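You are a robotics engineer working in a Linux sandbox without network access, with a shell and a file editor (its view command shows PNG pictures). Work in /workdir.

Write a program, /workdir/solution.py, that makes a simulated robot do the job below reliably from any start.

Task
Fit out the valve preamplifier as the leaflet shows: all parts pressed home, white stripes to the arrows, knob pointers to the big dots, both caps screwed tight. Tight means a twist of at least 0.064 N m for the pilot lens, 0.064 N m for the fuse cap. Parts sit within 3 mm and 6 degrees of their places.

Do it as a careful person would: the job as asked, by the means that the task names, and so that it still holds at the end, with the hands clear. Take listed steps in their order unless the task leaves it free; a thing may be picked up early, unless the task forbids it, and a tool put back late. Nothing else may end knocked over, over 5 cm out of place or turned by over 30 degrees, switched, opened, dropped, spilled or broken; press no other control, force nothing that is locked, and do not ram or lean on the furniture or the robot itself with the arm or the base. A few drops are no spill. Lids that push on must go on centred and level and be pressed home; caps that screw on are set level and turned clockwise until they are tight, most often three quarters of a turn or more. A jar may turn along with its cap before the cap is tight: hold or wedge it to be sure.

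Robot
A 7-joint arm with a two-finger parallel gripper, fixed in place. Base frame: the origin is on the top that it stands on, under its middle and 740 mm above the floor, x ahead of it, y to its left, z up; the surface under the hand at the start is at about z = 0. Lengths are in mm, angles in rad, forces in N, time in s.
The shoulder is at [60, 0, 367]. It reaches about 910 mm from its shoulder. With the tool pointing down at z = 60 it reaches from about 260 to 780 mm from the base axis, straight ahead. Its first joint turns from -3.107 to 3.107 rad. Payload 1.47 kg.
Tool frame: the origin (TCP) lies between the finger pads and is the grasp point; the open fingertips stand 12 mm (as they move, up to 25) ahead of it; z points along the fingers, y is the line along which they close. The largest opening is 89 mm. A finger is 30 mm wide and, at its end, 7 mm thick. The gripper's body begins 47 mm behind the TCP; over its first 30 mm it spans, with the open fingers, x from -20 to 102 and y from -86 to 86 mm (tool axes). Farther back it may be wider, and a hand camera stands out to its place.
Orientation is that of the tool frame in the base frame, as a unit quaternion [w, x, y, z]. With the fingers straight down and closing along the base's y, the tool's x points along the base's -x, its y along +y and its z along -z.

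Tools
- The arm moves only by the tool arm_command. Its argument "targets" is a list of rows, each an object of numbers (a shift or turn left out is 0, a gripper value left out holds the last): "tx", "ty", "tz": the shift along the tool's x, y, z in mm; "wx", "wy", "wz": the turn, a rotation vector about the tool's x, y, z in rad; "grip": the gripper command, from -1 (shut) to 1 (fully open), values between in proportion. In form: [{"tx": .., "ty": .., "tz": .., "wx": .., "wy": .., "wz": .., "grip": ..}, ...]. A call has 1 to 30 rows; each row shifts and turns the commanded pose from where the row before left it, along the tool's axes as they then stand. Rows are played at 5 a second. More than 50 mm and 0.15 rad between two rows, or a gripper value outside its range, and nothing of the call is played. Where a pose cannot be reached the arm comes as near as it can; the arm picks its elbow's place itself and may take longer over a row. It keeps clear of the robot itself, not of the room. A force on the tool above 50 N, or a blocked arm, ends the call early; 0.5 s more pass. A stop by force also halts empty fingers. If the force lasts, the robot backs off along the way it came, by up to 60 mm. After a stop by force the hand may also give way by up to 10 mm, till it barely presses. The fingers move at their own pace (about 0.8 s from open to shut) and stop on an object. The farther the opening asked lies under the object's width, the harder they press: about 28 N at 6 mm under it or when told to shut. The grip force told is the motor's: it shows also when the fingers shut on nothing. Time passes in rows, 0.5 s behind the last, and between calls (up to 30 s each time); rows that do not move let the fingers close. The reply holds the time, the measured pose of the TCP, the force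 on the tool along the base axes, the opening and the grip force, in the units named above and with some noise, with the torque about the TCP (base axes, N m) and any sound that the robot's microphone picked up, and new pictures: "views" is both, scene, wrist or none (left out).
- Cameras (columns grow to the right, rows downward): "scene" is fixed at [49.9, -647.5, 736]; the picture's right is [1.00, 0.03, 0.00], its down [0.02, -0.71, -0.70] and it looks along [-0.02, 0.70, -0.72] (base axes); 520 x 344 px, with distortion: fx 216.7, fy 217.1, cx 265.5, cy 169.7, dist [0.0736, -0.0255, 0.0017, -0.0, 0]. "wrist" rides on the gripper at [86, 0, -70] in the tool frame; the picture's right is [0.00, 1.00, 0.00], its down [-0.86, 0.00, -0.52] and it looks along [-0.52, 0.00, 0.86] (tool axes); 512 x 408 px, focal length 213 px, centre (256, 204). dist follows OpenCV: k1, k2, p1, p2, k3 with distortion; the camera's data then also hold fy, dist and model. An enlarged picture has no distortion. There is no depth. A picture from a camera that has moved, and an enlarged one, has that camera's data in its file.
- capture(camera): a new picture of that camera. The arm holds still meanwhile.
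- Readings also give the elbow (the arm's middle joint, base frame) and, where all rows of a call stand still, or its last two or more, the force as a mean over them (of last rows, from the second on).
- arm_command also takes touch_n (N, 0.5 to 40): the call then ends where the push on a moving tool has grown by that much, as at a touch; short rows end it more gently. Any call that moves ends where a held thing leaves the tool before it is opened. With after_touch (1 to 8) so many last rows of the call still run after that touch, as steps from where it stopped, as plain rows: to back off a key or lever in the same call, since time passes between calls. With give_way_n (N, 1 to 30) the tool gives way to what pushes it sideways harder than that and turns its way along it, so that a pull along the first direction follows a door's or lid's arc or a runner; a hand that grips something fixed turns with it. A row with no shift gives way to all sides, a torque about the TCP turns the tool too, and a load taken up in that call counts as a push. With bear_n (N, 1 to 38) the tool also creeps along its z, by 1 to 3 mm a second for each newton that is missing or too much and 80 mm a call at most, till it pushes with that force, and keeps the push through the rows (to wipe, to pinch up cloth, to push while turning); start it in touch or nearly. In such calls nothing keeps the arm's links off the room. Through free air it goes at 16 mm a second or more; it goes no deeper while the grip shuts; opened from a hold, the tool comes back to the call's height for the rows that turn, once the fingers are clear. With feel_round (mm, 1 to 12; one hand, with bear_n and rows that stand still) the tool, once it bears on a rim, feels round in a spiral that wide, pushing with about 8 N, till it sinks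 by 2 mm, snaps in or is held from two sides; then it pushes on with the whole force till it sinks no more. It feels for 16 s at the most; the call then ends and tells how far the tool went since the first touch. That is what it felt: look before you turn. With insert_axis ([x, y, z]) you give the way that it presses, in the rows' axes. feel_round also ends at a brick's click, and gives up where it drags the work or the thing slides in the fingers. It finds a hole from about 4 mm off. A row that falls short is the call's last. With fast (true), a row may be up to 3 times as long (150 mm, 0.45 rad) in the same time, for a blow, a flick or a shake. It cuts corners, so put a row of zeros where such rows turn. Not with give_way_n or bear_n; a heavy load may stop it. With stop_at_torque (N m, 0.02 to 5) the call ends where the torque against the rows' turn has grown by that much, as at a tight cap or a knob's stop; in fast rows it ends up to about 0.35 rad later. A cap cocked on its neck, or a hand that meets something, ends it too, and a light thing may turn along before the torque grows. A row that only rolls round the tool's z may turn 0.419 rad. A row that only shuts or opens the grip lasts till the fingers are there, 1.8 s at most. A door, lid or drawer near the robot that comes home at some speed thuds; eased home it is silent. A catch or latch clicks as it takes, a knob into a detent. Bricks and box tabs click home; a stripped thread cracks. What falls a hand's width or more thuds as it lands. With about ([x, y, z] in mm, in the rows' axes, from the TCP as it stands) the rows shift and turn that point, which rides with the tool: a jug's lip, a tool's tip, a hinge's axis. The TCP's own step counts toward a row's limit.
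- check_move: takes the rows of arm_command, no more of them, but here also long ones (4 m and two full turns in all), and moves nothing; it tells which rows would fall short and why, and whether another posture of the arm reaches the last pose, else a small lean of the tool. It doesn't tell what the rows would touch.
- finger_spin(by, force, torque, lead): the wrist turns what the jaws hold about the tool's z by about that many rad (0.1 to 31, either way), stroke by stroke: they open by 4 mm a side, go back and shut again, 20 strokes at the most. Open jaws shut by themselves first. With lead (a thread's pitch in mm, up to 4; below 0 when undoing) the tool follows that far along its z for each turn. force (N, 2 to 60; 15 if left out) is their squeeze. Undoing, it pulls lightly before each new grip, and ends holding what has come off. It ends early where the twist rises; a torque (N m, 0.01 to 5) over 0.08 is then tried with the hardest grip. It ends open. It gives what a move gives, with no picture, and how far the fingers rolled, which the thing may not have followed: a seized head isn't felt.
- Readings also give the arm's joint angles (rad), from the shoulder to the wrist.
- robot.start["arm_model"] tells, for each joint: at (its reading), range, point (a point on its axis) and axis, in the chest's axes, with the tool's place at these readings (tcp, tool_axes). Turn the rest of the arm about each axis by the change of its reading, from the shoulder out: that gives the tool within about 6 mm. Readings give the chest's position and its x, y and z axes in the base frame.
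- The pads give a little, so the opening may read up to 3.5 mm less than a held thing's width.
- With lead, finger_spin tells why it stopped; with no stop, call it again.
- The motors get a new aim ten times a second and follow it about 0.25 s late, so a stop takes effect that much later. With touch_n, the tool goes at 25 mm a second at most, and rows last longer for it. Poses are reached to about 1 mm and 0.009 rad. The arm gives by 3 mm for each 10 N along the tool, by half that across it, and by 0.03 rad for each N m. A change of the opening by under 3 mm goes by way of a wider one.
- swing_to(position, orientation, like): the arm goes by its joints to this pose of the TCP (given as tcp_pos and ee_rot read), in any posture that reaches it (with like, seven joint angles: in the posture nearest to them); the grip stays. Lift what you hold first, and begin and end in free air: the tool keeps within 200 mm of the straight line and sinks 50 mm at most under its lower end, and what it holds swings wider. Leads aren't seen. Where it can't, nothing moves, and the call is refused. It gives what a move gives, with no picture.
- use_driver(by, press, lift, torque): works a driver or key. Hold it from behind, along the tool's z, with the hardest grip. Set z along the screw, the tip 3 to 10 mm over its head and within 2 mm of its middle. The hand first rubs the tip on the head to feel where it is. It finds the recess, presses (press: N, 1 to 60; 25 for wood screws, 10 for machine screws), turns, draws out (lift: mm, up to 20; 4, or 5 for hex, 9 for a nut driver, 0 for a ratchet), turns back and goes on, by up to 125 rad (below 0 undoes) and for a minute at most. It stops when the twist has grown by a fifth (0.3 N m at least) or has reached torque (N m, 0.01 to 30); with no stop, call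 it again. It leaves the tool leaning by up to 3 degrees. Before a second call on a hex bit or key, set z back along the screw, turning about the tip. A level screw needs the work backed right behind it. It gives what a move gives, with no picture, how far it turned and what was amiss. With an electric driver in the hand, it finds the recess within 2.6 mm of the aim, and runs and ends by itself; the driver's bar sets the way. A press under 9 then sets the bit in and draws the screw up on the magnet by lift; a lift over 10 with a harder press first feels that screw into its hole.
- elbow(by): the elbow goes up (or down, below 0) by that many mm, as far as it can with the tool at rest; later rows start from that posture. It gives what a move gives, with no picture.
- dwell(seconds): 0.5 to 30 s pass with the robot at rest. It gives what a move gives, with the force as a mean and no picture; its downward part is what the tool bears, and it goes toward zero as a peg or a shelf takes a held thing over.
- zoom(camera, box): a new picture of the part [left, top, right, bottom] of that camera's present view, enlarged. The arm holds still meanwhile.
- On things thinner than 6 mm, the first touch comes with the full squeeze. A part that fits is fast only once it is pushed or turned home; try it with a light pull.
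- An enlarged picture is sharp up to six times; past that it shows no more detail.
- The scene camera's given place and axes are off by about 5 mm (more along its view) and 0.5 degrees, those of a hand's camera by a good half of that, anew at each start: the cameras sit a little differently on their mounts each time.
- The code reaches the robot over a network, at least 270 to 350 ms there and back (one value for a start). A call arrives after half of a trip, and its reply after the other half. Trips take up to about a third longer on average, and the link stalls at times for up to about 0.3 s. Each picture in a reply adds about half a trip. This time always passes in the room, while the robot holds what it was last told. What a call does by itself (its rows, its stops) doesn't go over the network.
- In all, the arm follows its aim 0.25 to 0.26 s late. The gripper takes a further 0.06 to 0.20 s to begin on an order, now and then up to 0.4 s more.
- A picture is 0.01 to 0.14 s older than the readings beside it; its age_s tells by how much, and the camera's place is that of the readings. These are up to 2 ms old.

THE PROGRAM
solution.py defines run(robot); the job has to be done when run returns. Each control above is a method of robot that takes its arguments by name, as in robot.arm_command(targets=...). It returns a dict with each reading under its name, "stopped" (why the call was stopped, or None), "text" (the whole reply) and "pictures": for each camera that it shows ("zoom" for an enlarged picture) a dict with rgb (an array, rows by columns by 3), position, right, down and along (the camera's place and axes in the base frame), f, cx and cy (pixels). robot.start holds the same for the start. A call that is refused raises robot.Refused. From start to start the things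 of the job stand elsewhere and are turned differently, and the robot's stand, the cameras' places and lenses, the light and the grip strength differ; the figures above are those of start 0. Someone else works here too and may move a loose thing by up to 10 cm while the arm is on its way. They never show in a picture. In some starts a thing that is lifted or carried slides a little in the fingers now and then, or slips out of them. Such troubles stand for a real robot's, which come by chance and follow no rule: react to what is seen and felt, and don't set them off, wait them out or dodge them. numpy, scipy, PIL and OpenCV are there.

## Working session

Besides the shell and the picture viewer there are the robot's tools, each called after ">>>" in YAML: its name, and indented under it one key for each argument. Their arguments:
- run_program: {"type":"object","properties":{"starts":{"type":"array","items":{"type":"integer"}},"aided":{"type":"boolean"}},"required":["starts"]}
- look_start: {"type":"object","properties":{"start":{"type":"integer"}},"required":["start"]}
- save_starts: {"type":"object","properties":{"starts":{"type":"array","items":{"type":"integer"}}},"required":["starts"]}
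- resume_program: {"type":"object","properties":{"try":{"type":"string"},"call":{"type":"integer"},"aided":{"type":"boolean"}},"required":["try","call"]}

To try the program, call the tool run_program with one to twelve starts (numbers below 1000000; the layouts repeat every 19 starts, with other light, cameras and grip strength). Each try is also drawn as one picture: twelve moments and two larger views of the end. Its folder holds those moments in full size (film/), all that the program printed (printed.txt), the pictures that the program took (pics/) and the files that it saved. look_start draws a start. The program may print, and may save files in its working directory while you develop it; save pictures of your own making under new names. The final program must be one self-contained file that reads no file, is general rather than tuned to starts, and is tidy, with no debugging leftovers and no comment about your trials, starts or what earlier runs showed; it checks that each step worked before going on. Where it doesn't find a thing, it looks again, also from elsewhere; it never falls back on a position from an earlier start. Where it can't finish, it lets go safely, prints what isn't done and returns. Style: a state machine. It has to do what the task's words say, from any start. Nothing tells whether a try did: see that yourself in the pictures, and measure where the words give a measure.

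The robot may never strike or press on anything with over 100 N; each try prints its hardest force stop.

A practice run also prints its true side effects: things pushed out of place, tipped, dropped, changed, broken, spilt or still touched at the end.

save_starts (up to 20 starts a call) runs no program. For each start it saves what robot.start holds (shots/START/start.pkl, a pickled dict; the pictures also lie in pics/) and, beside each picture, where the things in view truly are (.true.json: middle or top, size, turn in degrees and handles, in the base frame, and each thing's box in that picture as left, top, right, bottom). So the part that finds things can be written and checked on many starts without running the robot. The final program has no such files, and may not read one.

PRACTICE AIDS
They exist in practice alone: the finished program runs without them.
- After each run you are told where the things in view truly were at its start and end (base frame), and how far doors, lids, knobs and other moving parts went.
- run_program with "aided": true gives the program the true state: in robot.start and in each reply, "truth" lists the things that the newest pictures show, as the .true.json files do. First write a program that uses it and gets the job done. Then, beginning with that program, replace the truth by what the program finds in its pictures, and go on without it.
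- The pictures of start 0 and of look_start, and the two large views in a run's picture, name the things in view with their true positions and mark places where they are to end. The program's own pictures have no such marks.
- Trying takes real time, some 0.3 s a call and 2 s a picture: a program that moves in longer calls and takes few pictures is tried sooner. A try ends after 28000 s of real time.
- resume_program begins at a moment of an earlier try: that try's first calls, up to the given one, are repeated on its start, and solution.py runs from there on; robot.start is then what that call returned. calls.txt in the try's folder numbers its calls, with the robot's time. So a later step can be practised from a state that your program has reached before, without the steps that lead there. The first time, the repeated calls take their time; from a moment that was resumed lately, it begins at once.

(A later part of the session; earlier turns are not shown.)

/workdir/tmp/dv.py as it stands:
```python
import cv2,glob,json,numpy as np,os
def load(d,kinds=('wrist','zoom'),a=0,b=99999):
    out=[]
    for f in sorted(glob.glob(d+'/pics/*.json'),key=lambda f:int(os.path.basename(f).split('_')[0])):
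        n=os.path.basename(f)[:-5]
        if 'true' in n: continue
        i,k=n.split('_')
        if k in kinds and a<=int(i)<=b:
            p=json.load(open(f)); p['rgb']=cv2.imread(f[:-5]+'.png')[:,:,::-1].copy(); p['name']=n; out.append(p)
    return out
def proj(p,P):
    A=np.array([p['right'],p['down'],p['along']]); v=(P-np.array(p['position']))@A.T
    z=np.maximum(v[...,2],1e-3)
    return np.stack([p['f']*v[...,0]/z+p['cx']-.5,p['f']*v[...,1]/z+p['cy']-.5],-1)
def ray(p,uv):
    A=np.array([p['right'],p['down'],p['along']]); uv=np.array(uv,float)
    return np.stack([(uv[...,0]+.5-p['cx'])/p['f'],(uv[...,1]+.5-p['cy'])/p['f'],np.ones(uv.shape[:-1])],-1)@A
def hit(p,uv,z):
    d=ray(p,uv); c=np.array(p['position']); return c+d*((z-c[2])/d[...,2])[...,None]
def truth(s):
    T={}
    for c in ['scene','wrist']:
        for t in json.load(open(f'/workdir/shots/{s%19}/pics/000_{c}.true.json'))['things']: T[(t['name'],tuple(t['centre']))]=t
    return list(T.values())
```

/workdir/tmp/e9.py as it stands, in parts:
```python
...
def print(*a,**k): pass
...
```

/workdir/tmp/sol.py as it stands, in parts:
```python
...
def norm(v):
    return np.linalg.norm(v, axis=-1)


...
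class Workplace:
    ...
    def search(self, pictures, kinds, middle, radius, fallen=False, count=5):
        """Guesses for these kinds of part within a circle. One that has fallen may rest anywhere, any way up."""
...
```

```bash
cd /workdir; cat src/60_pilot.py src/65_eye.py
```

```text
# ---------------------------------------------------------- moving and looking

class Trouble(Exception):
    """A move that did not go as planned."""


LEANS = np.array([0 * Z] + [0.35 * level(side) for side in np.arange(6) * np.pi / 3] + [0.7 * level(side * DEG) for side in (-130, -90, -50)])
VIEW_ROLLS = np.arange(45, 320, 27) * DEG


class Pilot:
    """Takes the hand about without touching anything, and takes the pictures."""

    def __init__(self, arm, place):
        self.arm, self.place, self.lens = arm, place, Lens()
        self.load = np.zeros((0, 3))

    @property
    def opening(self):
        """The opening for looking about: wide, unless the hand holds something."""
        return None if len(self.load) else FULL_OPENING

    def relief(self):
        return Relief(self.place.solids(), SHOULDER, 1100, 4.0, (12, 28))

    def route(self, start, goal, points, relief):
        """The lowest way up, across and down that is free; None if there is none."""
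        fallback = None
        for rise in (None, 0, 40, 80, 130, 190, 260):
            ends = [end if rise is None else end.shifted(Z * (max(start.p[2], goal.p[2]) + rise - end.p[2])) for end in (start, goal)]
            poses = [ends[0]] + arc(*ends)
            p, R = np.array([pose.p for pose in poses]), np.array([pose.R for pose in poses])
            between = [a.blend(b, 0.5) for a, b in zip(poses, poses[1:])]
            room = relief.clearance(points, np.r_[p, [pose.p for pose in between]], np.r_[R, [pose.R for pose in between]]).min()
            if room and joint_room(p, R).min() > -0.1:
                if room == relief.margins[-1]:
                    return poses + [goal]
                fallback = fallback or poses + [goal]
        return fallback

    def hover(self, pose, points, relief):
        """The lowest pose straight above this one at which these points of the tool are well clear."""
        rises = np.arange(0, 260, 10.0)
        room = relief.clearance(points, pose.p + np.outer(rises, Z), np.tile(pose.R, (len(rises), 1, 1)))
        return pose.shifted(Z * rises[np.argmax(room > 0)])

    def straighten(self, anyway=False):
        """Brings the arm back to its plain posture, high above the bench, if it has begun to wind itself up."""
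        arm, joints = self.arm, np.abs(self.arm.reply["joint angles"])
        if anyway or joints[2] > 0.9 or joints[4] > 1.9:
            print(" straighten", arm.reply["joint angles"], end="")  # DEBUG
            side, roll = np.clip(bearing(arm.pose.p), -1.5, 1.5), np.clip(wrist_parts(arm.pose.p, arm.pose.R)[0], 2, 4.3)
            rest = sweep_pose(380, roll / DEG, 0, side / DEG).shifted(Z * 60)
            arm.follow(self.route(arm.pose, rest, self.points(), self.relief()) or [arm.pose.shifted(Z * (rest.p[2] - arm.pose.p[2]))])
            if arm.pose.p[2] > 300:
                x, y, z, w = Rotation.from_matrix(rest.R).as_quat()
                arm.call("swing_to", position=rest.p.tolist(), orientation=[w, x, y, z], like=[side, -0.3, 0, 2.1, 0, 1.3, np.pi - roll])
            print(" ->", arm.reply["joint angles"])  # DEBUG

    def points(self, opening=None):
        """Points all over the hand and what it holds, as it is and once it has this opening."""
        return np.r_[hand_points(*{round(self.arm.width), round(opening or self.arm.width)}), self.load]

    def travel(self, goal, opening=None):
        arm = self.arm
        poses = self.route(arm.pose, goal, self.points(opening), self.relief())
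        if poses is None:
            raise Trouble("there is no free way for the hand")
        if not arm.follow([pose for pose, last in zip(poses, [arm.pose] + poses) if max(pose.gap(last)) > 1e-3] or [goal], opening=opening):
            raise Trouble(f"the arm was stopped on its way: {arm.reply['stopped'] or 'out of reach'}")

    def picture(self, box):
        reply = self.arm.robot.zoom(camera="wrist", box=[int(side) for side in box])
        return Picture(reply["pictures"]["zoom"], self.lens, self.arm.width)

    def picture_of(self, point, radius):
        """An enlarged picture of a ball round this point."""
        local = (self.arm.pose @ Pose(LENS_PLACE, LENS_AXES)).into(point)
        half = np.clip(213 * radius * norm(local) / local[2] ** 2, 34, 204) * vec(512 / 408, 1)
        middle = np.clip(vec(256, 204) + 213 * local[:2] / local[2], half, vec(512, 408) - half)
        return self.picture(np.r_[middle - half, middle + half].round())

    def vantage(self, point, distance, slants, worth, screens):
        """The best free pose from which the camera sees this point; worth rates the ways from the point to the camera."""
        start = self.arm.pose
        ways = np.array([np.sin(slant) * level(side) + np.cos(slant) * Z for slant in slants for side in np.arange(24) * np.pi / 12])
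        gains = worth(ways) - 5.0 * np.array([hidden(point[None], point + distance * way, screens)[0] for way in ways])
        rolls, leans = map(np.array, zip(*product(VIEW_ROLLS, LEANS)))
        R = np.tile(wrist_axes(bearing(point), rolls, leans), (len(ways), 1, 1))
        sights, gains = np.repeat(-distance * ways, len(rolls), 0), np.repeat(gains, len(rolls))
        p, local = point - sights - R @ LENS_PLACE, np.einsum("ni,nij->nj", sights, R @ LENS_AXES)
        across, down = (local[:, :2] / np.maximum(local[:, 2:], 1)).T
        effort = norm(p - start.p) / 1500 + np.abs(wrist_parts(p, R)[0] - wrist_parts(start.p, start.R)[0]) / 8
        costs = 0.3 * strain(p, R) + effort + 0.3 * (across ** 2 + (down + 0.25) ** 2) - gains
        costs[(np.abs(across) > 0.8) | (down < -0.6) | (down > -0.1)] = np.inf
        best = np.argsort(costs)[:min(np.isfinite(costs).sum(), 500)]
        relief, points = self.relief(), self.points(self.opening)
        free = [Pose(p[k], R[k]) for k in best[relief.clearance(points, p[best], R[best]) == relief.margins[-1]][:40]]
        routes = filter(None, (self.route(start, pose, points, relief) for pose in unlike(free, lambda pose: [pose])))
        return next((poses[-1] for poses in islice(routes, 3) if self.arm.can_follow(poses)), None)

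    def view(self, point, radius, distance, slants, worth, screens=()):
        """Goes to a good vantage and takes a picture there; None if there is none."""
        for farther in (1.0, 1.3, 1.0, 1.7):
            self.straighten(anyway=farther == 1.3)
            pose = self.vantage(point, distance * farther, slants, worth, screens)
            if pose:
                self.travel(pose, self.opening)
                return self.picture_of(point, radius)
        return None

    def sweep(self, rounds):
        """Pictures of the whole bench, from high up."""
        pictures = []
        for radius, roll, lean, sides in rounds:
            self.straighten()
            for side in sides:
                if self.arm.follow(arc(self.arm.pose, sweep_pose(radius, roll, lean, side))):
                    pictures += [self.picture(box) for box in ((0, 0, 256, 230), (256, 0, 512, 230))]
        return pictures


def sweep_pose(radius, roll, lean, side):
    """A pose high above the bench; its angles are in degrees."""
    return Pose(SHOULDER * vec(1, 1, 0) + radius * level(side * DEG) + 340 * Z, wrist_axes(side * DEG, roll * DEG, -Y * lean * DEG))


def apart_from(pictures, point):
    """Rates ways to the camera by how much they differ from those of these pictures."""
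    def worth(ways):
        return np.min([angle_between(ways, picture.camera.p - point) for picture in pictures] + [np.full(len(ways), 1.3)], 0)
    return worth


# ------------------------------------------------------------ finding things out

SWEEPS = ([(420, 90, 10, np.linspace(-115, 95, 11)), (330, 270, 0, np.linspace(115, -95, 8))],
          [(420, 270, 10, np.linspace(-95, 115, 11)), (330, 90, 0, np.linspace(95, -115, 8))])
WHOLE_VIEW = (0, 0, 512, 408)
LEAST_MERIT = 0.11
SLIDES = np.array(list(product(range(-6, 15), range(-4, 5), np.arange(-15, 16, 3) * DEG)))


class Eye:
    """Answers questions about the workplace from pictures."""

    def __init__(self, pilot):
        self.pilot, self.place, self.arm = pilot, pilot.place, pilot.arm
        self.close_pictures = []

    def views(self, point, count, radius, distance, slants, screens=(), earlier=()):
        """Pictures of a place from several sides."""
        pictures = list(earlier)
        for _ in range(count):
            picture = self.pilot.view(point, radius, distance, slants, apart_from(pictures, point), screens)
            pictures += [picture] * (picture is not None)
        return pictures

    def survey(self):
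        """Finds the chassis, the furniture and the parts, and how the camera sits; tells whether the chassis is there."""
        place, pictures = self.place, []
        for rounds in SWEEPS:
            pictures += self.pilot.sweep(rounds)
            chassis = spot_chassis(pictures, Chart(SHOULDER + X * 100, 800, 5.0))
            if calibrate(chassis, pictures):
                break
        else:
            return False
        place.chassis = chassis
        measure_bench_tint(pictures, place.chassis.pose)
        pictures = of_the_bench(pictures)
        place.take_stock(pictures)
        place.guesses = place.search(pictures, list(SHAPES), place.chassis.pose.p, 650)
        middle, close = place.chassis.pose.out(Z * 60), []
        for distance in (330, 200, 260, 200, 330, 220):
            close = self.views(middle, 1, 120 + distance / 4, distance, (0.35, 0.7), earlier=close)
        calibrate(chassis, close + pictures)
        print("survey", place.chassis.pose.p.round(1), "%.1f" % (heading_of(place.chassis.pose.R[:, 0]) / DEG), len(place.loose()), self.pilot.lens.error.round(3))  # DEBUG
        LOG.append(("world", world_of(place), self.pilot.lens))  # DEBUG
        return True

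    def study(self, guess):
        """What really is at the place of a guess, seen from close by, with its mark if that shows; None if nothing is."""
        screens, radius = self.place.screens(guess), 45 + 0.4 * guess.shape.height
        slants = (0.6, 0.85) if guess.shape.has_pins and guess.stands else (0.45, 0.7)
        pictures = self.views(guess.middle, 2, radius, 230, slants, screens)
        kinds = [kind for kind in SHAPES if self.place.missing(kind)]
        found = self.place.search(pictures, kinds, guess.middle, 22, fallen=guess.fallen, count=1) if pictures else []
        part = max(found + [polish(guess, [Clues(picture.reduced(guess.middle, 1.3), []) for picture in pictures], (3, 1.5, 0.75))], key=lambda part: part.merit)
        if part.merit < LEAST_MERIT:
            print(" study: nothing at", guess.kind, guess.middle.round(), "%.2f -> %.2f" % (guess.merit, part.merit), len(pictures))  # DEBUG
            return None
        for more in (0, 1, 1, 1):
            pictures = self.views(part.middle, more, radius, 230, slants, screens, pictures)
            part, share = refine(part, pictures, screens)
            angle, clearness = find_mark(part, pictures, screens) if part.shape.mark else (0.0, 1.0)
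            if clearness > 0.3:
                break
        self.close_pictures = pictures
        print(" study", part.kind, part.middle.round(1), part.axis.round(2), "merit %.2f share %.2f mark %.2f views %d" % (part.merit, share, clearness, len(pictures)), off_truth(replace(part, pose=part.pose @ upright(0 * Z, angle))))  # DEBUG
        return replace(part, pose=part.pose @ upright(0 * Z, angle), marked=bool(clearness > 0.2), sure=True, fallen=guess.fallen, moves=guess.moves) if share > 0.3 else None

    def seek(self, kind, point, radius):
        """Looks round a place for a part that has been moved or has fallen."""
        point = vec(point[0], point[1], 20)
        pictures = self.views(point, 3, radius + 40, 330, (0.25, 0.5), self.place.furniture())
        self.add_guesses(pictures, kind, point, radius)

    def seek_everywhere(self, kind, rounds):
        self.pilot.travel(sweep_pose(*rounds[0][:3], rounds[0][3][0]), FULL_OPENING)
        self.add_guesses(of_the_bench(self.pilot.sweep(rounds)), kind, self.place.chassis.pose.p, 700)

    def add_guesses(self, pictures, kind, point, radius):
        known = [part for part in self.place.loose() if part.sure]
        found = self.place.search(pictures, [kind], point, radius, fallen=True) if pictures else []
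        print(" seek", kind, point.round(), radius, [(part.middle.round().tolist(), round(float(part.merit), 2)) for part in sorted(found, key=lambda part: -part.merit)[:4]])  # DEBUG
        self.place.guesses += [replace(part, fallen=True) for part in found if part.merit > 0.07 and not any(map(part.clashes, known))]

    def still_there(self, part):
        """The part as a last picture from above it shows it; None if it is not where it was."""
        picture, screens = self.pilot.picture_of(part.middle, 25 + 0.5 * part.shape.height), self.place.screens(part)
        alone, share = refine(part, [picture], screens)
        LOG.append(("hover", part, self.close_pictures + [picture], TRUTH[0]))  # DEBUG
        print(" still there: share %.2f moved" % share, (alone.middle - part.middle).round(1))  # DEBUG
        if share < 0.3 or norm(alone.middle - part.middle) > 3.5:
            return None
        return refine(part, self.close_pictures + [picture], screens, (1, 0.5))[0]

    def chassis_stayed(self, load):
        """Whether a picture from where the hand is shows the chassis at its known place."""
        picture, chassis = self.pilot.picture(WHOLE_VIEW), self.place.chassis
        screens = load + chassis.solids + self.place.fitted_solids(chassis.pose)
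        pose, share = settle(chassis.marks, chassis.pose, [picture], (3, 1.5, 0.8), screens)
        below = chassis.pose.into(self.arm.pose.p)
        print(" chassis %.2f" % share, (pose.out(below) - self.arm.pose.p).round(1), end="")  # DEBUG
        return share > 0.45 and norm(pose.out(below) - self.arm.pose.p) < 2

    def find_chassis_again(self):
        place, middle = self.place, self.place.chassis.pose.out(Z * DECK)
        pictures = self.views(middle, 3, 260, 330, (0.2, 0.45))
        for find in (lambda: place.chassis, lambda: spot_chassis(pictures, Chart(middle, 350, 5.0))):
            chassis = find()
            if chassis.refit(pictures, (9, 6, 4, 3, 1.5, 0.8), place.fitted_solids(chassis.pose)):
                place.chassis = chassis
                print(" chassis again", (place.chassis.pose.out(Z * DECK) - middle).round(1))  # DEBUG
                return
        raise Trouble("the chassis is not to be seen")

    def hand_picture(self, part):
        tool = self.arm.pose
        picture = self.pilot.picture_of(tool.out(part.middle), 20 + 0.55 * part.shape.height)
        picture.told = tool.inverse() @ picture.told
        LOG.append(("hand", part, picture, tool, TRUTH[0]))  # DEBUG
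        return picture

    def in_hand(self, part):
        """How a part really sits between the fingers, from how it is thought to; both in the tool's frame."""
        picture, down = self.hand_picture(part), unit(-self.arm.pose.R[2] * vec(1, 0, 1))
        pivot, turns = part.pose.p + part.axis * dot(part.axis, 10 * Z - part.pose.p), turn(np.outer(SLIDES[:, 2], Y))
        feet = pivot + turns @ (part.pose.p - pivot) + SLIDES[:, :2] @ [down, np.cross(down, Y)]
        scores = agreements(part.shape, feet, turns @ part.axis, [Clues(picture.reduced(part.middle, 2.0), [])], 72)[0][:, 0]
        scores = scores * np.exp(-0.15 * norm(SLIDES / vec(14, 4, 0.26)))
        best, stayed = scores.argmax(), scores[norm(SLIDES / vec(1, 1, 0.05)) < 1.5].max()
        slid = scores[best] > 1.25 * stayed
        pose, share = fit(part.shape.edges, Pose(feet[best], turns[best] @ part.pose.R) if slid else part.pose, [picture],
                          vec(0.7, 0.1, 0.7, 0.002, 0.015, 0.002) * (1 + slid), (2, 1, 0.6))
        print(" in hand: %.2f/%.2f" % (scores[best], stayed), SLIDES[best].round(2), "SLID" * int(slid), "share %.2f moved" % share, (pose.p - part.pose.p).round(1), "%.1f" % (pose.gap(part.pose)[1] / DEG), off_truth(replace(part, pose=self.arm.pose @ pose)))  # DEBUG
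        return replace(part, pose=pose)

    def inspect(self, seat):
        """The part in a seat, seen from more sides if the first picture leaves doubt; None if it is not there."""
        part = self.place.fitted_part(seat)
        radius, screens = 25 + 0.5 * part.shape.height, self.place.screens(part)
        pictures = [self.pilot.picture_of(part.middle, radius)]
        for more, reaches in ((0, (2, 1)), (2, (8, 5, 3, 1.5, 0.8))):
            pictures = self.views(part.middle, more, radius, 230, (0.35, 0.6), screens, pictures)
            pose, share = fit(part.shape.edges, part.pose, pictures, vec(0.7, 0.7, 6, 0.002, 0.002, 0), reaches, screens)
            angle, clearness = find_mark(replace(part, pose=pose), pictures, screens) if part.shape.mark else (0.0, 0.0)
            seen = replace(part, pose=pose @ upright(0 * Z, angle * (clearness > 0.3)))
            print(" seated: share %.2f" % share, (pose.p - part.pose.p).round(1), "mark %.1f %.2f" % (angle / DEG, clearness), off_truth(part))  # DEBUG
            shift, twist = part.pose.gap(seen.pose)
            if share > 0.45 and shift < (4.5 if seat.screwed else 2) and twist < 3.5 * DEG:
                break
        LOG.append(("seated", part, pictures, TRUTH[0]))  # DEBUG
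        return seen if share > 0.35 else None


def of_the_bench(pictures):
    return [picture for picture in pictures if strangeness(picture.tints()[::8, ::8]).mean() < 0.95]
```

```bash
cd /workdir; cat src/70_job.py; cat tmp/dbg.py; cat tmp/mk.sh tmp/build.sh
```

```text
# ----------------------------------------------------------------------- job

class State(Enum):
    SURVEY = auto()
    CHOOSE = auto()
    SEARCH = auto()
    LOOK = auto()
    PLAN = auto()
    PICK = auto()
    CARRY = auto()
    PUT = auto()
    TIGHTEN = auto()
    PRESS = auto()
    CHECK = auto()
    RECOVER = auto()
    SET_DOWN = auto()
    FINISH = auto()
    END = auto()


MOST_ROUNDS, MOST_SEARCHES, MOST_SETBACKS = 12, 3, 5
PUSH = 11.0


class Job:
    """The state machine. Each state has a method of its name, which gives the next state."""

    def __init__(self, robot):
        self.arm, self.place = Arm(robot), Workplace()
        self.pilot = Pilot(self.arm, self.place)
        self.eye = Eye(self.pilot)
        self.seat = self.part = self.plan = self.held = None
        self.rounds, self.searches, self.setbacks = Counter(), Counter(), 0

    def run(self):
        state = State.SURVEY
        while state is not State.END:
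            try:
                state = getattr(self, "on_" + state.name.lower())()
            except (Trouble, self.arm.robot.Refused) as trouble:
                print(f"{state.name.lower()}: {trouble}")
                self.setbacks += 1
                state = State.END if state is State.FINISH else State.RECOVER if self.setbacks <= MOST_SETBACKS else State.FINISH

    def on_survey(self):
        return State.CHOOSE if self.eye.survey() else State.FINISH

    def on_choose(self):
        """Takes up an open seat of the first step that is not done, and a part for it."""
        open_ = next(filter(None, ([seat for seat in step if seat not in self.place.fitted] for step in STEPS)), [])
        self.seat, self.setbacks = min(open_, key=lambda seat: self.rounds[seat] // 4, default=None), 0
        if self.seat is None or self.rounds[self.seat] >= MOST_ROUNDS:
            return State.FINISH
        self.rounds[self.seat] += 1
        self.part = next((part for part in self.place.loose() if part.kind == self.seat.kind), None)
        print("==", self.seat.name, "t", round(self.arm.reply["t"]))  # DEBUG
        return State.LOOK if self.part else State.SEARCH

    def on_search(self):
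        """Looks over the whole bench again for the part that the seat needs."""
        self.searches[self.seat.kind] += 1
        if self.searches[self.seat.kind] > MOST_SEARCHES:
            return State.FINISH
        self.eye.seek_everywhere(self.seat.kind, SWEEPS[self.searches[self.seat.kind] % 2])
        return State.CHOOSE

    def on_look(self):
        guess, self.part = self.part, self.eye.study(self.part)
        self.place.forget(guess)
        if self.part:
            self.place.note(self.part)
        if self.part and self.part.kind == guess.kind:
            return State.PLAN
        if guess.merit > 0.14 or guess.sure:
            self.eye.seek(guess.kind, guess.middle, 130)
        return State.CHOOSE

    def on_plan(self):
        """Finds a way to move the part; failing that, a neighbour that has to be moved first."""
        planner, part = Planner(self.place, self.part), self.part
        wanted = part.kind == self.seat.kind and part.marked
        choices = [(lambda: [seat_target(self.place, self.seat)] * wanted, 0), (planner.standing_targets, 1.3), (planner.lying_targets, 3.2)]
        for again in (False, True):
            self.pilot.straighten(anyway=again)
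            self.plan = None
            for targets, least in choices[:2 if part.stands else 3]:
                if self.plan is None or self.plan.cost > least + 0.7 * part.moves:
                    better = [plan for plan in planner.plans(targets()) if self.plan is None or plan.cost < self.plan.cost]
                    self.plan = next(filter(self.is_possible, better), self.plan)
            if self.plan:
                g = part.pose.inverse() @ self.plan.take  # DEBUG
                print(" plan %.1f" % self.plan.cost, "seat" if self.plan.target.seat else self.plan.target.pose.p.round(), "slant %.0f" % (angle_between(g.R[:, 2], -Z) / DEG), "gap", self.plan.gap, "w", self.plan.width)  # DEBUG
                return State.PICK
        print(" no plan; takes", len(planner.takes))  # DEBUG
        LOG.append(("noplan", world_of(self.place), part))  # DEBUG
        neighbours = sorted(self.place.loose(), key=lambda other: norm(other.middle - part.middle))[1:5]
        self.part = next((other for other in neighbours if Planner(self.place, part, [other]).takes), None)
        return State.LOOK if self.part and not planner.takes else State.CHOOSE

    def hovers(self, plan):
        """The poses above where the part is taken and where it is put, at which the hand's swings end."""
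        relief, hand = self.pilot.relief(), hand_points(round(plan.width + 2 * plan.gap))
        load = (plan.put.inverse() @ plan.goal).out(self.part.shape.skin())
        return (self.pilot.hover(plan.take.shifted(40 * way_out(plan.take.R)), hand, relief),
                self.pilot.hover(plan.put.shifted(Z * (plan.target.depth + 25)), np.r_[hand, load], relief))

    def is_possible(self, plan):
        first, second = self.hovers(plan)
        relief, hand = self.pilot.relief(), hand_points(round(plan.width + 2 * plan.gap))
        legs = [self.pilot.route(*ends, hand, relief) for ends in ((self.arm.pose, first), (first, second))]
        return all(legs) and self.arm.can_follow(legs[0] + [plan.take], legs[1] + [plan.put])

    def on_pick(self):
        arm, plan = self.arm, self.plan
        self.pilot.travel(self.hovers(plan)[0], plan.width + 2 * plan.gap)
        part = self.eye.still_there(self.part)
        if part is None:
            return State.LOOK
        take, way = part.pose @ self.part.pose.inverse() @ plan.take, way_out(plan.take.R)
        if not arm.close_in(take, way, (40,), 20.0) or not arm.close_in(take, way, (20, 4, 1, 0), touch_n=6):
            raise Trouble(f"the fingers met something on their way to the {part.kind}")
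        print(" take miss", (arm.pose.p - take.p).round(1), end="")  # DEBUG
        arm.grip(0)
        print(" width", arm.width, "force", arm.force, arm.reply["grip_force"])  # DEBUG
        if not self.holds():
            arm.grip(plan.width + 2 * plan.gap)
            raise Trouble(f"the fingers did not close on the {part.kind}")
        self.place.forget(part)
        self.hold(replace(part, pose=between_pads(arm.pose.inverse() @ part.pose)))
        self.eye.hand_picture(self.held)  # DEBUG
        if not arm.shift(way * 30, 10.0):
            raise Trouble(f"the {part.kind} did not come up: {arm.reply['stopped']}")
        return State.CARRY

    def hold(self, part):
        """Notes what is in the hand, in the tool's frame."""
        self.held, self.place.in_hand = part, part and part.kind
        self.pilot.load = part.pose.out(part.shape.skin()) if part else np.zeros((0, 3))

    def holds(self):
        return -4.5 < self.arm.width - self.plan.width < 5

    def let_go(self):
        """Opens the fingers a little and draws them off the part."""
        arm = self.arm
        arm.ease_off()
        arm.grip(self.plan.width + 2 * RELEASE_GAP)
        self.hold(None)
        arm.shift(way_out(arm.pose.R) * 30, 10.0)
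        arm.follow([self.pilot.hover(arm.pose, self.pilot.points(), self.pilot.relief())], 20.0)

    @property
    def put_pose(self):
        return self.plan.goal @ self.held.pose.inverse()

    def on_carry(self):
        """Brings the part just above its target, and measures there how it sits in the hand."""
        arm, pilot, target = self.arm, self.pilot, self.plan.target
        for _ in range(2):
            pilot.travel(pilot.hover(self.put_pose.shifted(Z * (target.depth + 25)), pilot.points(), pilot.relief()))
            if not target.seat or self.eye.chassis_stayed([replace(self.held, pose=arm.pose @ self.held.pose).solid]):
                break
            before = self.place.chassis.pose
            self.eye.find_chassis_again()
            self.plan.goal = self.place.chassis.pose @ before.inverse() @ self.plan.goal
        else:
            pilot.travel(pilot.hover(self.put_pose.shifted(Z * (target.depth + 25)), pilot.points(), pilot.relief()))
        if not arm.close_in(self.put_pose, Z, (target.depth + 20,), touch_n=5) or not self.holds():
            raise Trouble(f"the {self.held.kind} did not arrive above its place")
        self.hold(self.eye.in_hand(self.held))
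        return State.PUT

    def height_left(self):
        return self.arm.pose.p[2] - self.put_pose.p[2]

    def on_put(self):
        arm, target, put = self.arm, self.plan.target, self.put_pose
        snaps, arm.news = target.seat is not None and target.seat.snaps, ""
        free = arm.close_in(put, Z, (target.depth + 9, target.depth + 4), touch_n=5)
        print(" trim", end="")  # DEBUG
        free = free and arm.trim(put.shifted(Z * (target.depth + 3)), touch_n=5)
        if free and arm.close_in(put, Z, np.arange(17, target.depth - 6, 20)[::-1], 4.0, touch_n=5):
            arm.follow([put.shifted(-Z * (6 if snaps else 0 if target.seat and target.seat.short else 3))], 1.5, touch_n=PUSH if snaps else 3)
        print(" put", (arm.pose.p - put.p).round(1), arm.force, "snap" in arm.news, end="")  # DEBUG

        def arrived():
            return "heard: snap" in arm.news if snaps else self.height_left() < 2.5

        if target.depth and not arrived() and self.holds():
            arm.ease_off()
            arm.call("arm_command", targets=[{}] * 3, bear_n=PUSH, feel_round=4, insert_axis=(-Z @ arm.pose.R).tolist())
            print(" felt", (arm.pose.p - put.p).round(1), arm.force, "snap" in arm.news, str(arm.reply["stopped"])[:90], end="")  # DEBUG
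        print()  # DEBUG
        if not self.holds() or not (arrived() or self.height_left() < 5):
            raise Trouble(f"the {self.held.kind} did not go in")
        if target.screwed:
            return State.TIGHTEN
        if target.seat:
            self.place.fitted.append(self.seat)
        else:
            self.place.note(replace(self.held, pose=self.plan.goal, moves=self.held.moves + 1))
        pressed = snaps and arrived()
        self.let_go()
        return State.CHOOSE if not target.seat else State.CHECK if pressed else State.PRESS

    def on_tighten(self):
        arm = self.arm
        arm.ease_off()
        for _ in range(5):
            arm.call("finger_spin", by=8.0, lead=1.5, torque=0.1, force=20)
            print(" spin", (arm.pose.p - self.put_pose.p).round(1), arm.reply["text"].split("chest axes")[-1][60:].replace("\n", " "))  # DEBUG
            if "rose" in arm.reply["text"]:
                break
        self.place.fitted.append(self.seat)
        self.let_go()
        return State.CHECK

    def on_press(self):
        """Presses a part home from above, with the fingers shut."""
        arm, pilot, part = self.arm, self.pilot, self.place.fitted_part(self.seat)
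        top = part.pose.out(Z * (part.shape.height + fingertip(0)))
        roll = wrist_parts(arm.pose.p, arm.pose.R)[0]
        press = Pose(top, wrist_axes(bearing(top), np.clip(roll, 1, 5.3), 0 * Z))
        pilot.travel(pilot.hover(press.shifted(Z * 30), pilot.points(1), pilot.relief()), 1)
        if arm.close_in(press, Z, (20, 14), touch_n=5):
            arm.follow([press.shifted(-Z * 5)], 1.5, touch_n=PUSH if self.seat.snaps else 5)
        print(" pressed", (arm.pose.p - press.p).round(1), arm.force)  # DEBUG
        arm.follow([press.shifted(Z * 50)], 20.0)
        arm.grip(50)
        return State.CHECK

    def on_check(self):
        self.eye.inspect(self.seat)
        return State.CHOOSE

    def on_recover(self):
        """Backs off, and goes on from how things then stand."""
        arm, place = self.arm, self.place
        lost, lost_at = place.in_hand if self.held and not self.holds() else None, arm.pose.p
        print(" recover", arm.pose.p.round(), arm.force, arm.width, arm.reply["stopped"], arm.reply["joint angles"], self.held and off_truth(replace(self.held, pose=arm.pose @ self.held.pose)))  # DEBUG
        if lost:
            self.hold(None)
        arm.shift((Z if self.held else way_out(arm.pose.R)) * 40, 10.0)
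        if not place.chassis:
            return State.SURVEY
        arm.follow([self.pilot.hover(arm.pose, self.pilot.points(), self.pilot.relief())], 20.0)
        self.pilot.straighten(anyway=True)
        if self.held:
            return State.CARRY if self.setbacks < 3 else State.SET_DOWN
        if lost:
            self.eye.seek(lost, lost_at, 200)
        return State.CHOOSE

    def on_set_down(self):
        """Finds a place on the bench for a part that will not go where it should."""
        planner = Planner(self.place, replace(self.held, pose=self.arm.pose @ self.held.pose))
        plans = planner.plans_as_held(self.arm.pose, self.plan.width, planner.standing_targets() + planner.lying_targets())
        if not plans:
            return State.FINISH
        self.plan = plans[min(self.setbacks - 3, len(plans) - 1)]
        print(" set down", self.plan.goal.p.round())  # DEBUG
        return State.CARRY

    def on_finish(self):
        """Lets go, takes the hand clear, and says what is not done."""
        undone = [seat.name for seat in SEATS if seat not in self.place.fitted]
        print("Not done: " + ", ".join(undone) if undone else "All parts are fitted.")
        if self.held:
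            self.arm.shift(-Z * self.arm.pose.p[2], 10.0, touch_n=4)
            self.let_go()
        self.arm.shift(Z * max(260 - self.arm.pose.p[2], 0))
        return State.END


def between_pads(pose):
    """A pose in the tool's frame as the closing pads leave it: centred between them, its axis along them."""
    return Pose(pose.p * vec(1, 0, 1), axes_from(pose.R[:, 2] * vec(1, 0, 1), pose.R[:, 0]))


def run(robot):
    Job(robot).run()


import pickle,time,traceback
LOG=[]; TRUTH=[None]
np.set_printoptions(suppress=True,legacy='1.25')
def plain(o):
    if isinstance(o,dict): return {k:plain(v) for k,v in o.items()}
    if isinstance(o,(list,tuple)): return [plain(v) for v in o]
    if isinstance(o,(Pose,Part,Picture,Lens)): return dict(plain(o.__dict__),cls=type(o).__name__)
    return o
def world_of(w):
    return dict(chassis=w.chassis.pose,rack=w.rack and w.rack.pose,stand=w.stand and w.stand.pose,leaflet=w.leaflet,guesses=list(w.guesses),bare=w.bare,bench=w.bench,fitted=[SEATS.index(s) for s in w.fitted])
def off_truth(part):
    T=[t for t in TRUTH[0] or [] if 'centre' in t and abs(max(t['size'])-max(part.shape.height,2*part.shape.radius))<2.6]
    if not T: return ''
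    t=min(T,key=lambda t:norm(t['centre']-part.middle)); yaw=heading_of(part.pose.R[:,0])/DEG+(-90 if 'knob' in part.kind else 90)
    return 'TRUE%s tilt %d/%d'%((t['centre']-part.middle).round(1),t.get('tilt',-1),round(angle_between(part.axis,Z)/DEG))+(' yaw %.1f'%((t['yaw']-yaw+180)%360-180) if part.shape.mark and part.stands else '')
_out=None; _print=print
def print(*a,**k):
    global _out
    if _out is None: _out=open('debug.txt','w')
    _print(*a,file=_out,**k); _out.flush()
    if LOG:
        with open('log.pk','ab') as f:
            while LOG: pickle.dump(plain(LOG.pop(0)),f)
class Watched:
    def __init__(s,robot): s.robot=robot; s.start=robot.start; s.Refused=robot.Refused; s.t0=time.time(); s.n=0; s.text=open('texts.txt','w')
    def __getattr__(s,name):
        def f(**k):
            s.n+=1
            if time.time()-s.t0>3900: raise RuntimeError('watchdog')
            r=getattr(s.robot,name)(**k)
            if r.get('truth') is not None: TRUTH[0]=r['truth']
            t=r['text']; extra=[l for l in t.split('\n') if not l.startswith(('t:','tcp_pos','ee_rot','ft_force','moment','width','grip_force','joint angles','elbow','chest','mean force'))]
            s.text.write('%d %s %s %s %s %s %s | %s\n'%(s.n,name,r.get('t'),r.get('tcp_pos'),r.get('ft_force'),r.get('width'),r.get('joint angles'),' '.join(extra)[:400])); s.text.flush()
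            return r
        return f
def run(robot):
    job=Job(Watched(robot))
    try: job.run()
    except Exception:
        print(traceback.format_exc()); _print(traceback.format_exc()[-300:])
    _print('fitted',len(job.place.fitted),'t',job.arm.reply['t'],'cpu %.0f'%time.process_time(),'MB',__import__('resource').getrusage(0).ru_maxrss//1024)
cd /workdir; sh tmp/build.sh; cat tmp/sol.py $1 > solution.py
cd /workdir; cat src/*.py > tmp/sol.py
```

```bash
cd /workdir; grep -h finger_spin runs/021_start6[0147]/texts.txt | cut -c1-20,100-520 | head -12; grep -h " chassis " runs/021_start*/debug.txt | sed 's/ in hand.*//' | awk '{print}' | python3 -c "
import sys,re,numpy as np
v=[]
for l in sys.stdin:
    m=re.search(r'chassis (\d\.\d+) \[(.*?)\]',l)
    if m: v.append([float(m[1]),np.linalg.norm([float(x) for x in m[2].split()])])
v=np.array(v); print(len(v), np.percentile(v[:,0],[0,2,10,50]), np.percentile(v[:,1],[50,80,90,95,99,100]))
"; cat tmp/ds.py | head -60; cat tmp/ed.py
```

```text
694 finger_spin 1261157, 0.679, 0.651] | fingers rolled: 7.994 strokes: 4
695 finger_spin 1287.236, 0.672, 0.859] | fingers rolled: 4.294 strokes: 4 stopped: the twist at the wrist rose to the torque asked for
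727 finger_spin 13650.538, 0.311, 1.262] | fingers rolled: 7.994 strokes: 4
728 finger_spin 1391607, 0.323, 1.709] | fingers rolled: 4.224 strokes: 4 stopped: the twist at the wrist rose to the torque asked for
785 finger_spin 131763, 0.653, 1.407] | fingers rolled: 7.994 strokes: 4
786 finger_spin 1343082, 0.651, 2.112] | fingers rolled: 4.224 strokes: 4 stopped: the twist at the wrist rose to the torque asked for
820 finger_spin 1432.017, 0.271, -0.14] | fingers rolled: 7.994 strokes: 4
821 finger_spin 1457012, 0.269, 0.429] | fingers rolled: 4.311 strokes: 4 stopped: the twist at the wrist rose to the torque asked for
850 finger_spin 151508, 0.567, 1.251] | hardest press of base, trunk or arm so far: 38 N stops so far: 1 fingers rolled: 7.994 strokes: 4
851 finger_spin 154156, 0.56, 1.307] | hardest press of base, trunk or arm so far: 38 N stops so far: 1 fingers rolled: 4.119 strokes: 4 stopped: the twist at the wrist rose to the torque asked for
914 finger_spin 168882, 0.239, -2.0] | hardest press of base, trunk or arm so far: 38 N stops so far: 1 fingers rolled: 7.994 strokes: 6
915 finger_spin 171359, 0.236, -1.597] | hardest press of base, trunk or arm so far: 38 N stops so far: 1 fingers rolled: 4.276 strokes: 4 stopped: the twist at the wrist rose to the torque asked for
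176 [0.29  0.38  0.715 0.92 ] [0.41231056 0.60827625 0.91374648 1.21139409 3.19351076 3.96988665]
import sys; sys.path.insert(0,'/workdir/tmp')
from dv import load, truth
from sol import *
import pickle,glob,time,os
np.set_printoptions(precision=2,suppress=True,legacy='1.25',linewidth=200)
def rundir(s): return glob.glob(f'/workdir/runs/01[34]_start{s}')[0]
def survey(s,cal=True):
    L=Lens(); f=f'/workdir/tmp/cal{s}.pk'
    if cal and os.path.exists(f): d=pickle.load(open(f,'rb')); L.error=d['error']; L.bench_tint=d.get('table_tint',d.get('bench_tint'))
    return [Picture(p,L,88.8) for p in load(rundir(s),('zoom',))]
def things(s):
    T={}
    for t in truth(s)+pickle.load(open(rundir(s)+'/truth.pk','rb')): T[(t['name'],tuple(np.round(np.array(t['centre'])/1)))]=t
    out=[]
    for t in T.values():
        if not any(o['name']==t['name'] and norm(np.subtract(o['centre'],t['centre']))<8 for o in out): out.append(t)
    return out
def chassis_true(s):
    t=[t for t in things(s) if 'chassis' in t['name']][0]; return upright([*t['centre'][:2],0],t['yaw']*DEG)
def gam(i,g=.6): return np.ascontiguousarray((255*(i[:,:,::-1]/255.)**g).astype(np.uint8))
NAMES={'tall glass valve':['power valve'],'rectifier glass valve':['rectifier'],'short glass valve':['pre valve'],'valve shield':['shield'],'input transformer':['input transformer'],'output transformer':['output transformer'],'pointer knob':['black knob','red knob'],'pilot bulb':['bulb'],'cartridge fuse':['fuse'],'pilot lens':['lens'],'fuse cap':['fuse cap']}
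def crop(part,P,k=0,size=110,scr=(),draw=True):
    m=part.middle; V=[p for p in P if p.inside(p.project(m),15) and not hidden(m,p.camera.p,scr)]
    if not V: return np.zeros((size,size,3),np.uint8)
    V.sort(key=lambda p:-p.scale(m)); p=V[min(k,len(V)-1)]; u=p.project(m); h=p.scale(m)*max(part.shape.height*.65,25); z=size/2/h
    M=np.array([[z,0,size/2-z*u[0]],[0,z,size/2-z*u[1]]]); im=gam(cv2.warpAffine(p.rgb,M,(size,size),flags=cv2.INTER_CUBIC))
    if draw:
        e=p.project(part.pose.out(part.shape.edges(part.pose.into(p.camera.p),3)[0]))@M[:,:2].T+M[:,2]
        for q in e.round().astype(int):
            if 0<=q[0]<size and 0<=q[1]<size: im[q[1],q[0]]=(0,255,255)
    return im
def label(im,t):
    cv2.putText(im,t,(1,10),0,.36,(0,0,0),3); cv2.putText(im,t,(1,10),0,.36,(255,255,255),1); return im
def sheet(ims,cols,f='/workdir/tmp/a.png'):
    ims=list(ims)
    while len(ims)%cols: ims.append(ims[0]*0)
    cv2.imwrite(f,np.vstack([np.hstack(ims[i:i+cols]) for i in range(0,len(ims),cols)]))
def unplain(o,L=None):
    if isinstance(o,dict):
        if o.get('cls')=='Lens' and L is not None: return L
        d={k:unplain(v,L) for k,v in o.items() if k!='cls'}
        if 'cls' not in o: return d
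        x=globals()[o['cls']].__new__(globals()[o['cls']]); x.__dict__.update(d); return x
    if isinstance(o,list): return [unplain(v,L) for v in o]
    return o
def logof(d):
    o=pickle.load(open(d+'/log.pk','rb')); g=unplain(o,unplain(o['lens'])); w=Workplace(); q=g['place']
    blk=lambda m,p:Fixture(m,lambda at:[Box((-m[:,0].max(),-m[:,1].max(),0),m[:,:3].max(0),at)],p)
    w.chassis=Fixture(CHASSIS_MARKS,chassis_solids,q['chassis']); w.rack=blk(RACK_MARKS,q['rack']); w.stand=blk(STAND_MARKS,q['stand']); w.leaflet=q['leaflet']; w.guesses=q['guesses']; w.bare=q['bare']; w.bench=q['bench']; w.chart=Chart(q['chassis'].p,720,4.0)
    return g,w
def plain(o):
    if isinstance(o,dict): return {k:plain(v) for k,v in o.items()}
    if isinstance(o,(list,tuple)): return [plain(v) for v in o]
    if isinstance(o,(Pose,Part,Picture,Lens)): return dict(plain(o.__dict__),cls=type(o).__name__)
    return o
def place_of(q):
    w=Workplace()
    blk=lambda m,p:Fixture(m,lambda at:[Box((-m[:,0].max(),-m[:,1].max(),0),m[:,:3].max(0),at)],p)
    w.chassis=Fixture(CHASSIS_MARKS,chassis_solids,q['chassis']); w.rack=blk(RACK_MARKS,q['rack']); w.stand=blk(STAND_MARKS,q['stand']); w.leaflet=q['leaflet']; w.guesses=q['guesses']; w.bare=q['bare']; w.bench=q['bench']; w.chart=Chart(q['chassis'].p,720,4.0)
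    return w
def edit(f,*pairs):
    s=open('/workdir/src/'+f).read()
    for a,b in pairs:
        assert s.count(a)==1,(f,a,s.count(a))
        s=s.replace(a,b)
    open('/workdir/src/'+f,'w').write(s)
def between(f,a,b,new):
    s=open('/workdir/src/'+f).read(); i=s.index(a); j=s.index(b,i) if b else len(s)
    open('/workdir/src/'+f,'w').write(s[:i]+new+s[j:])
```

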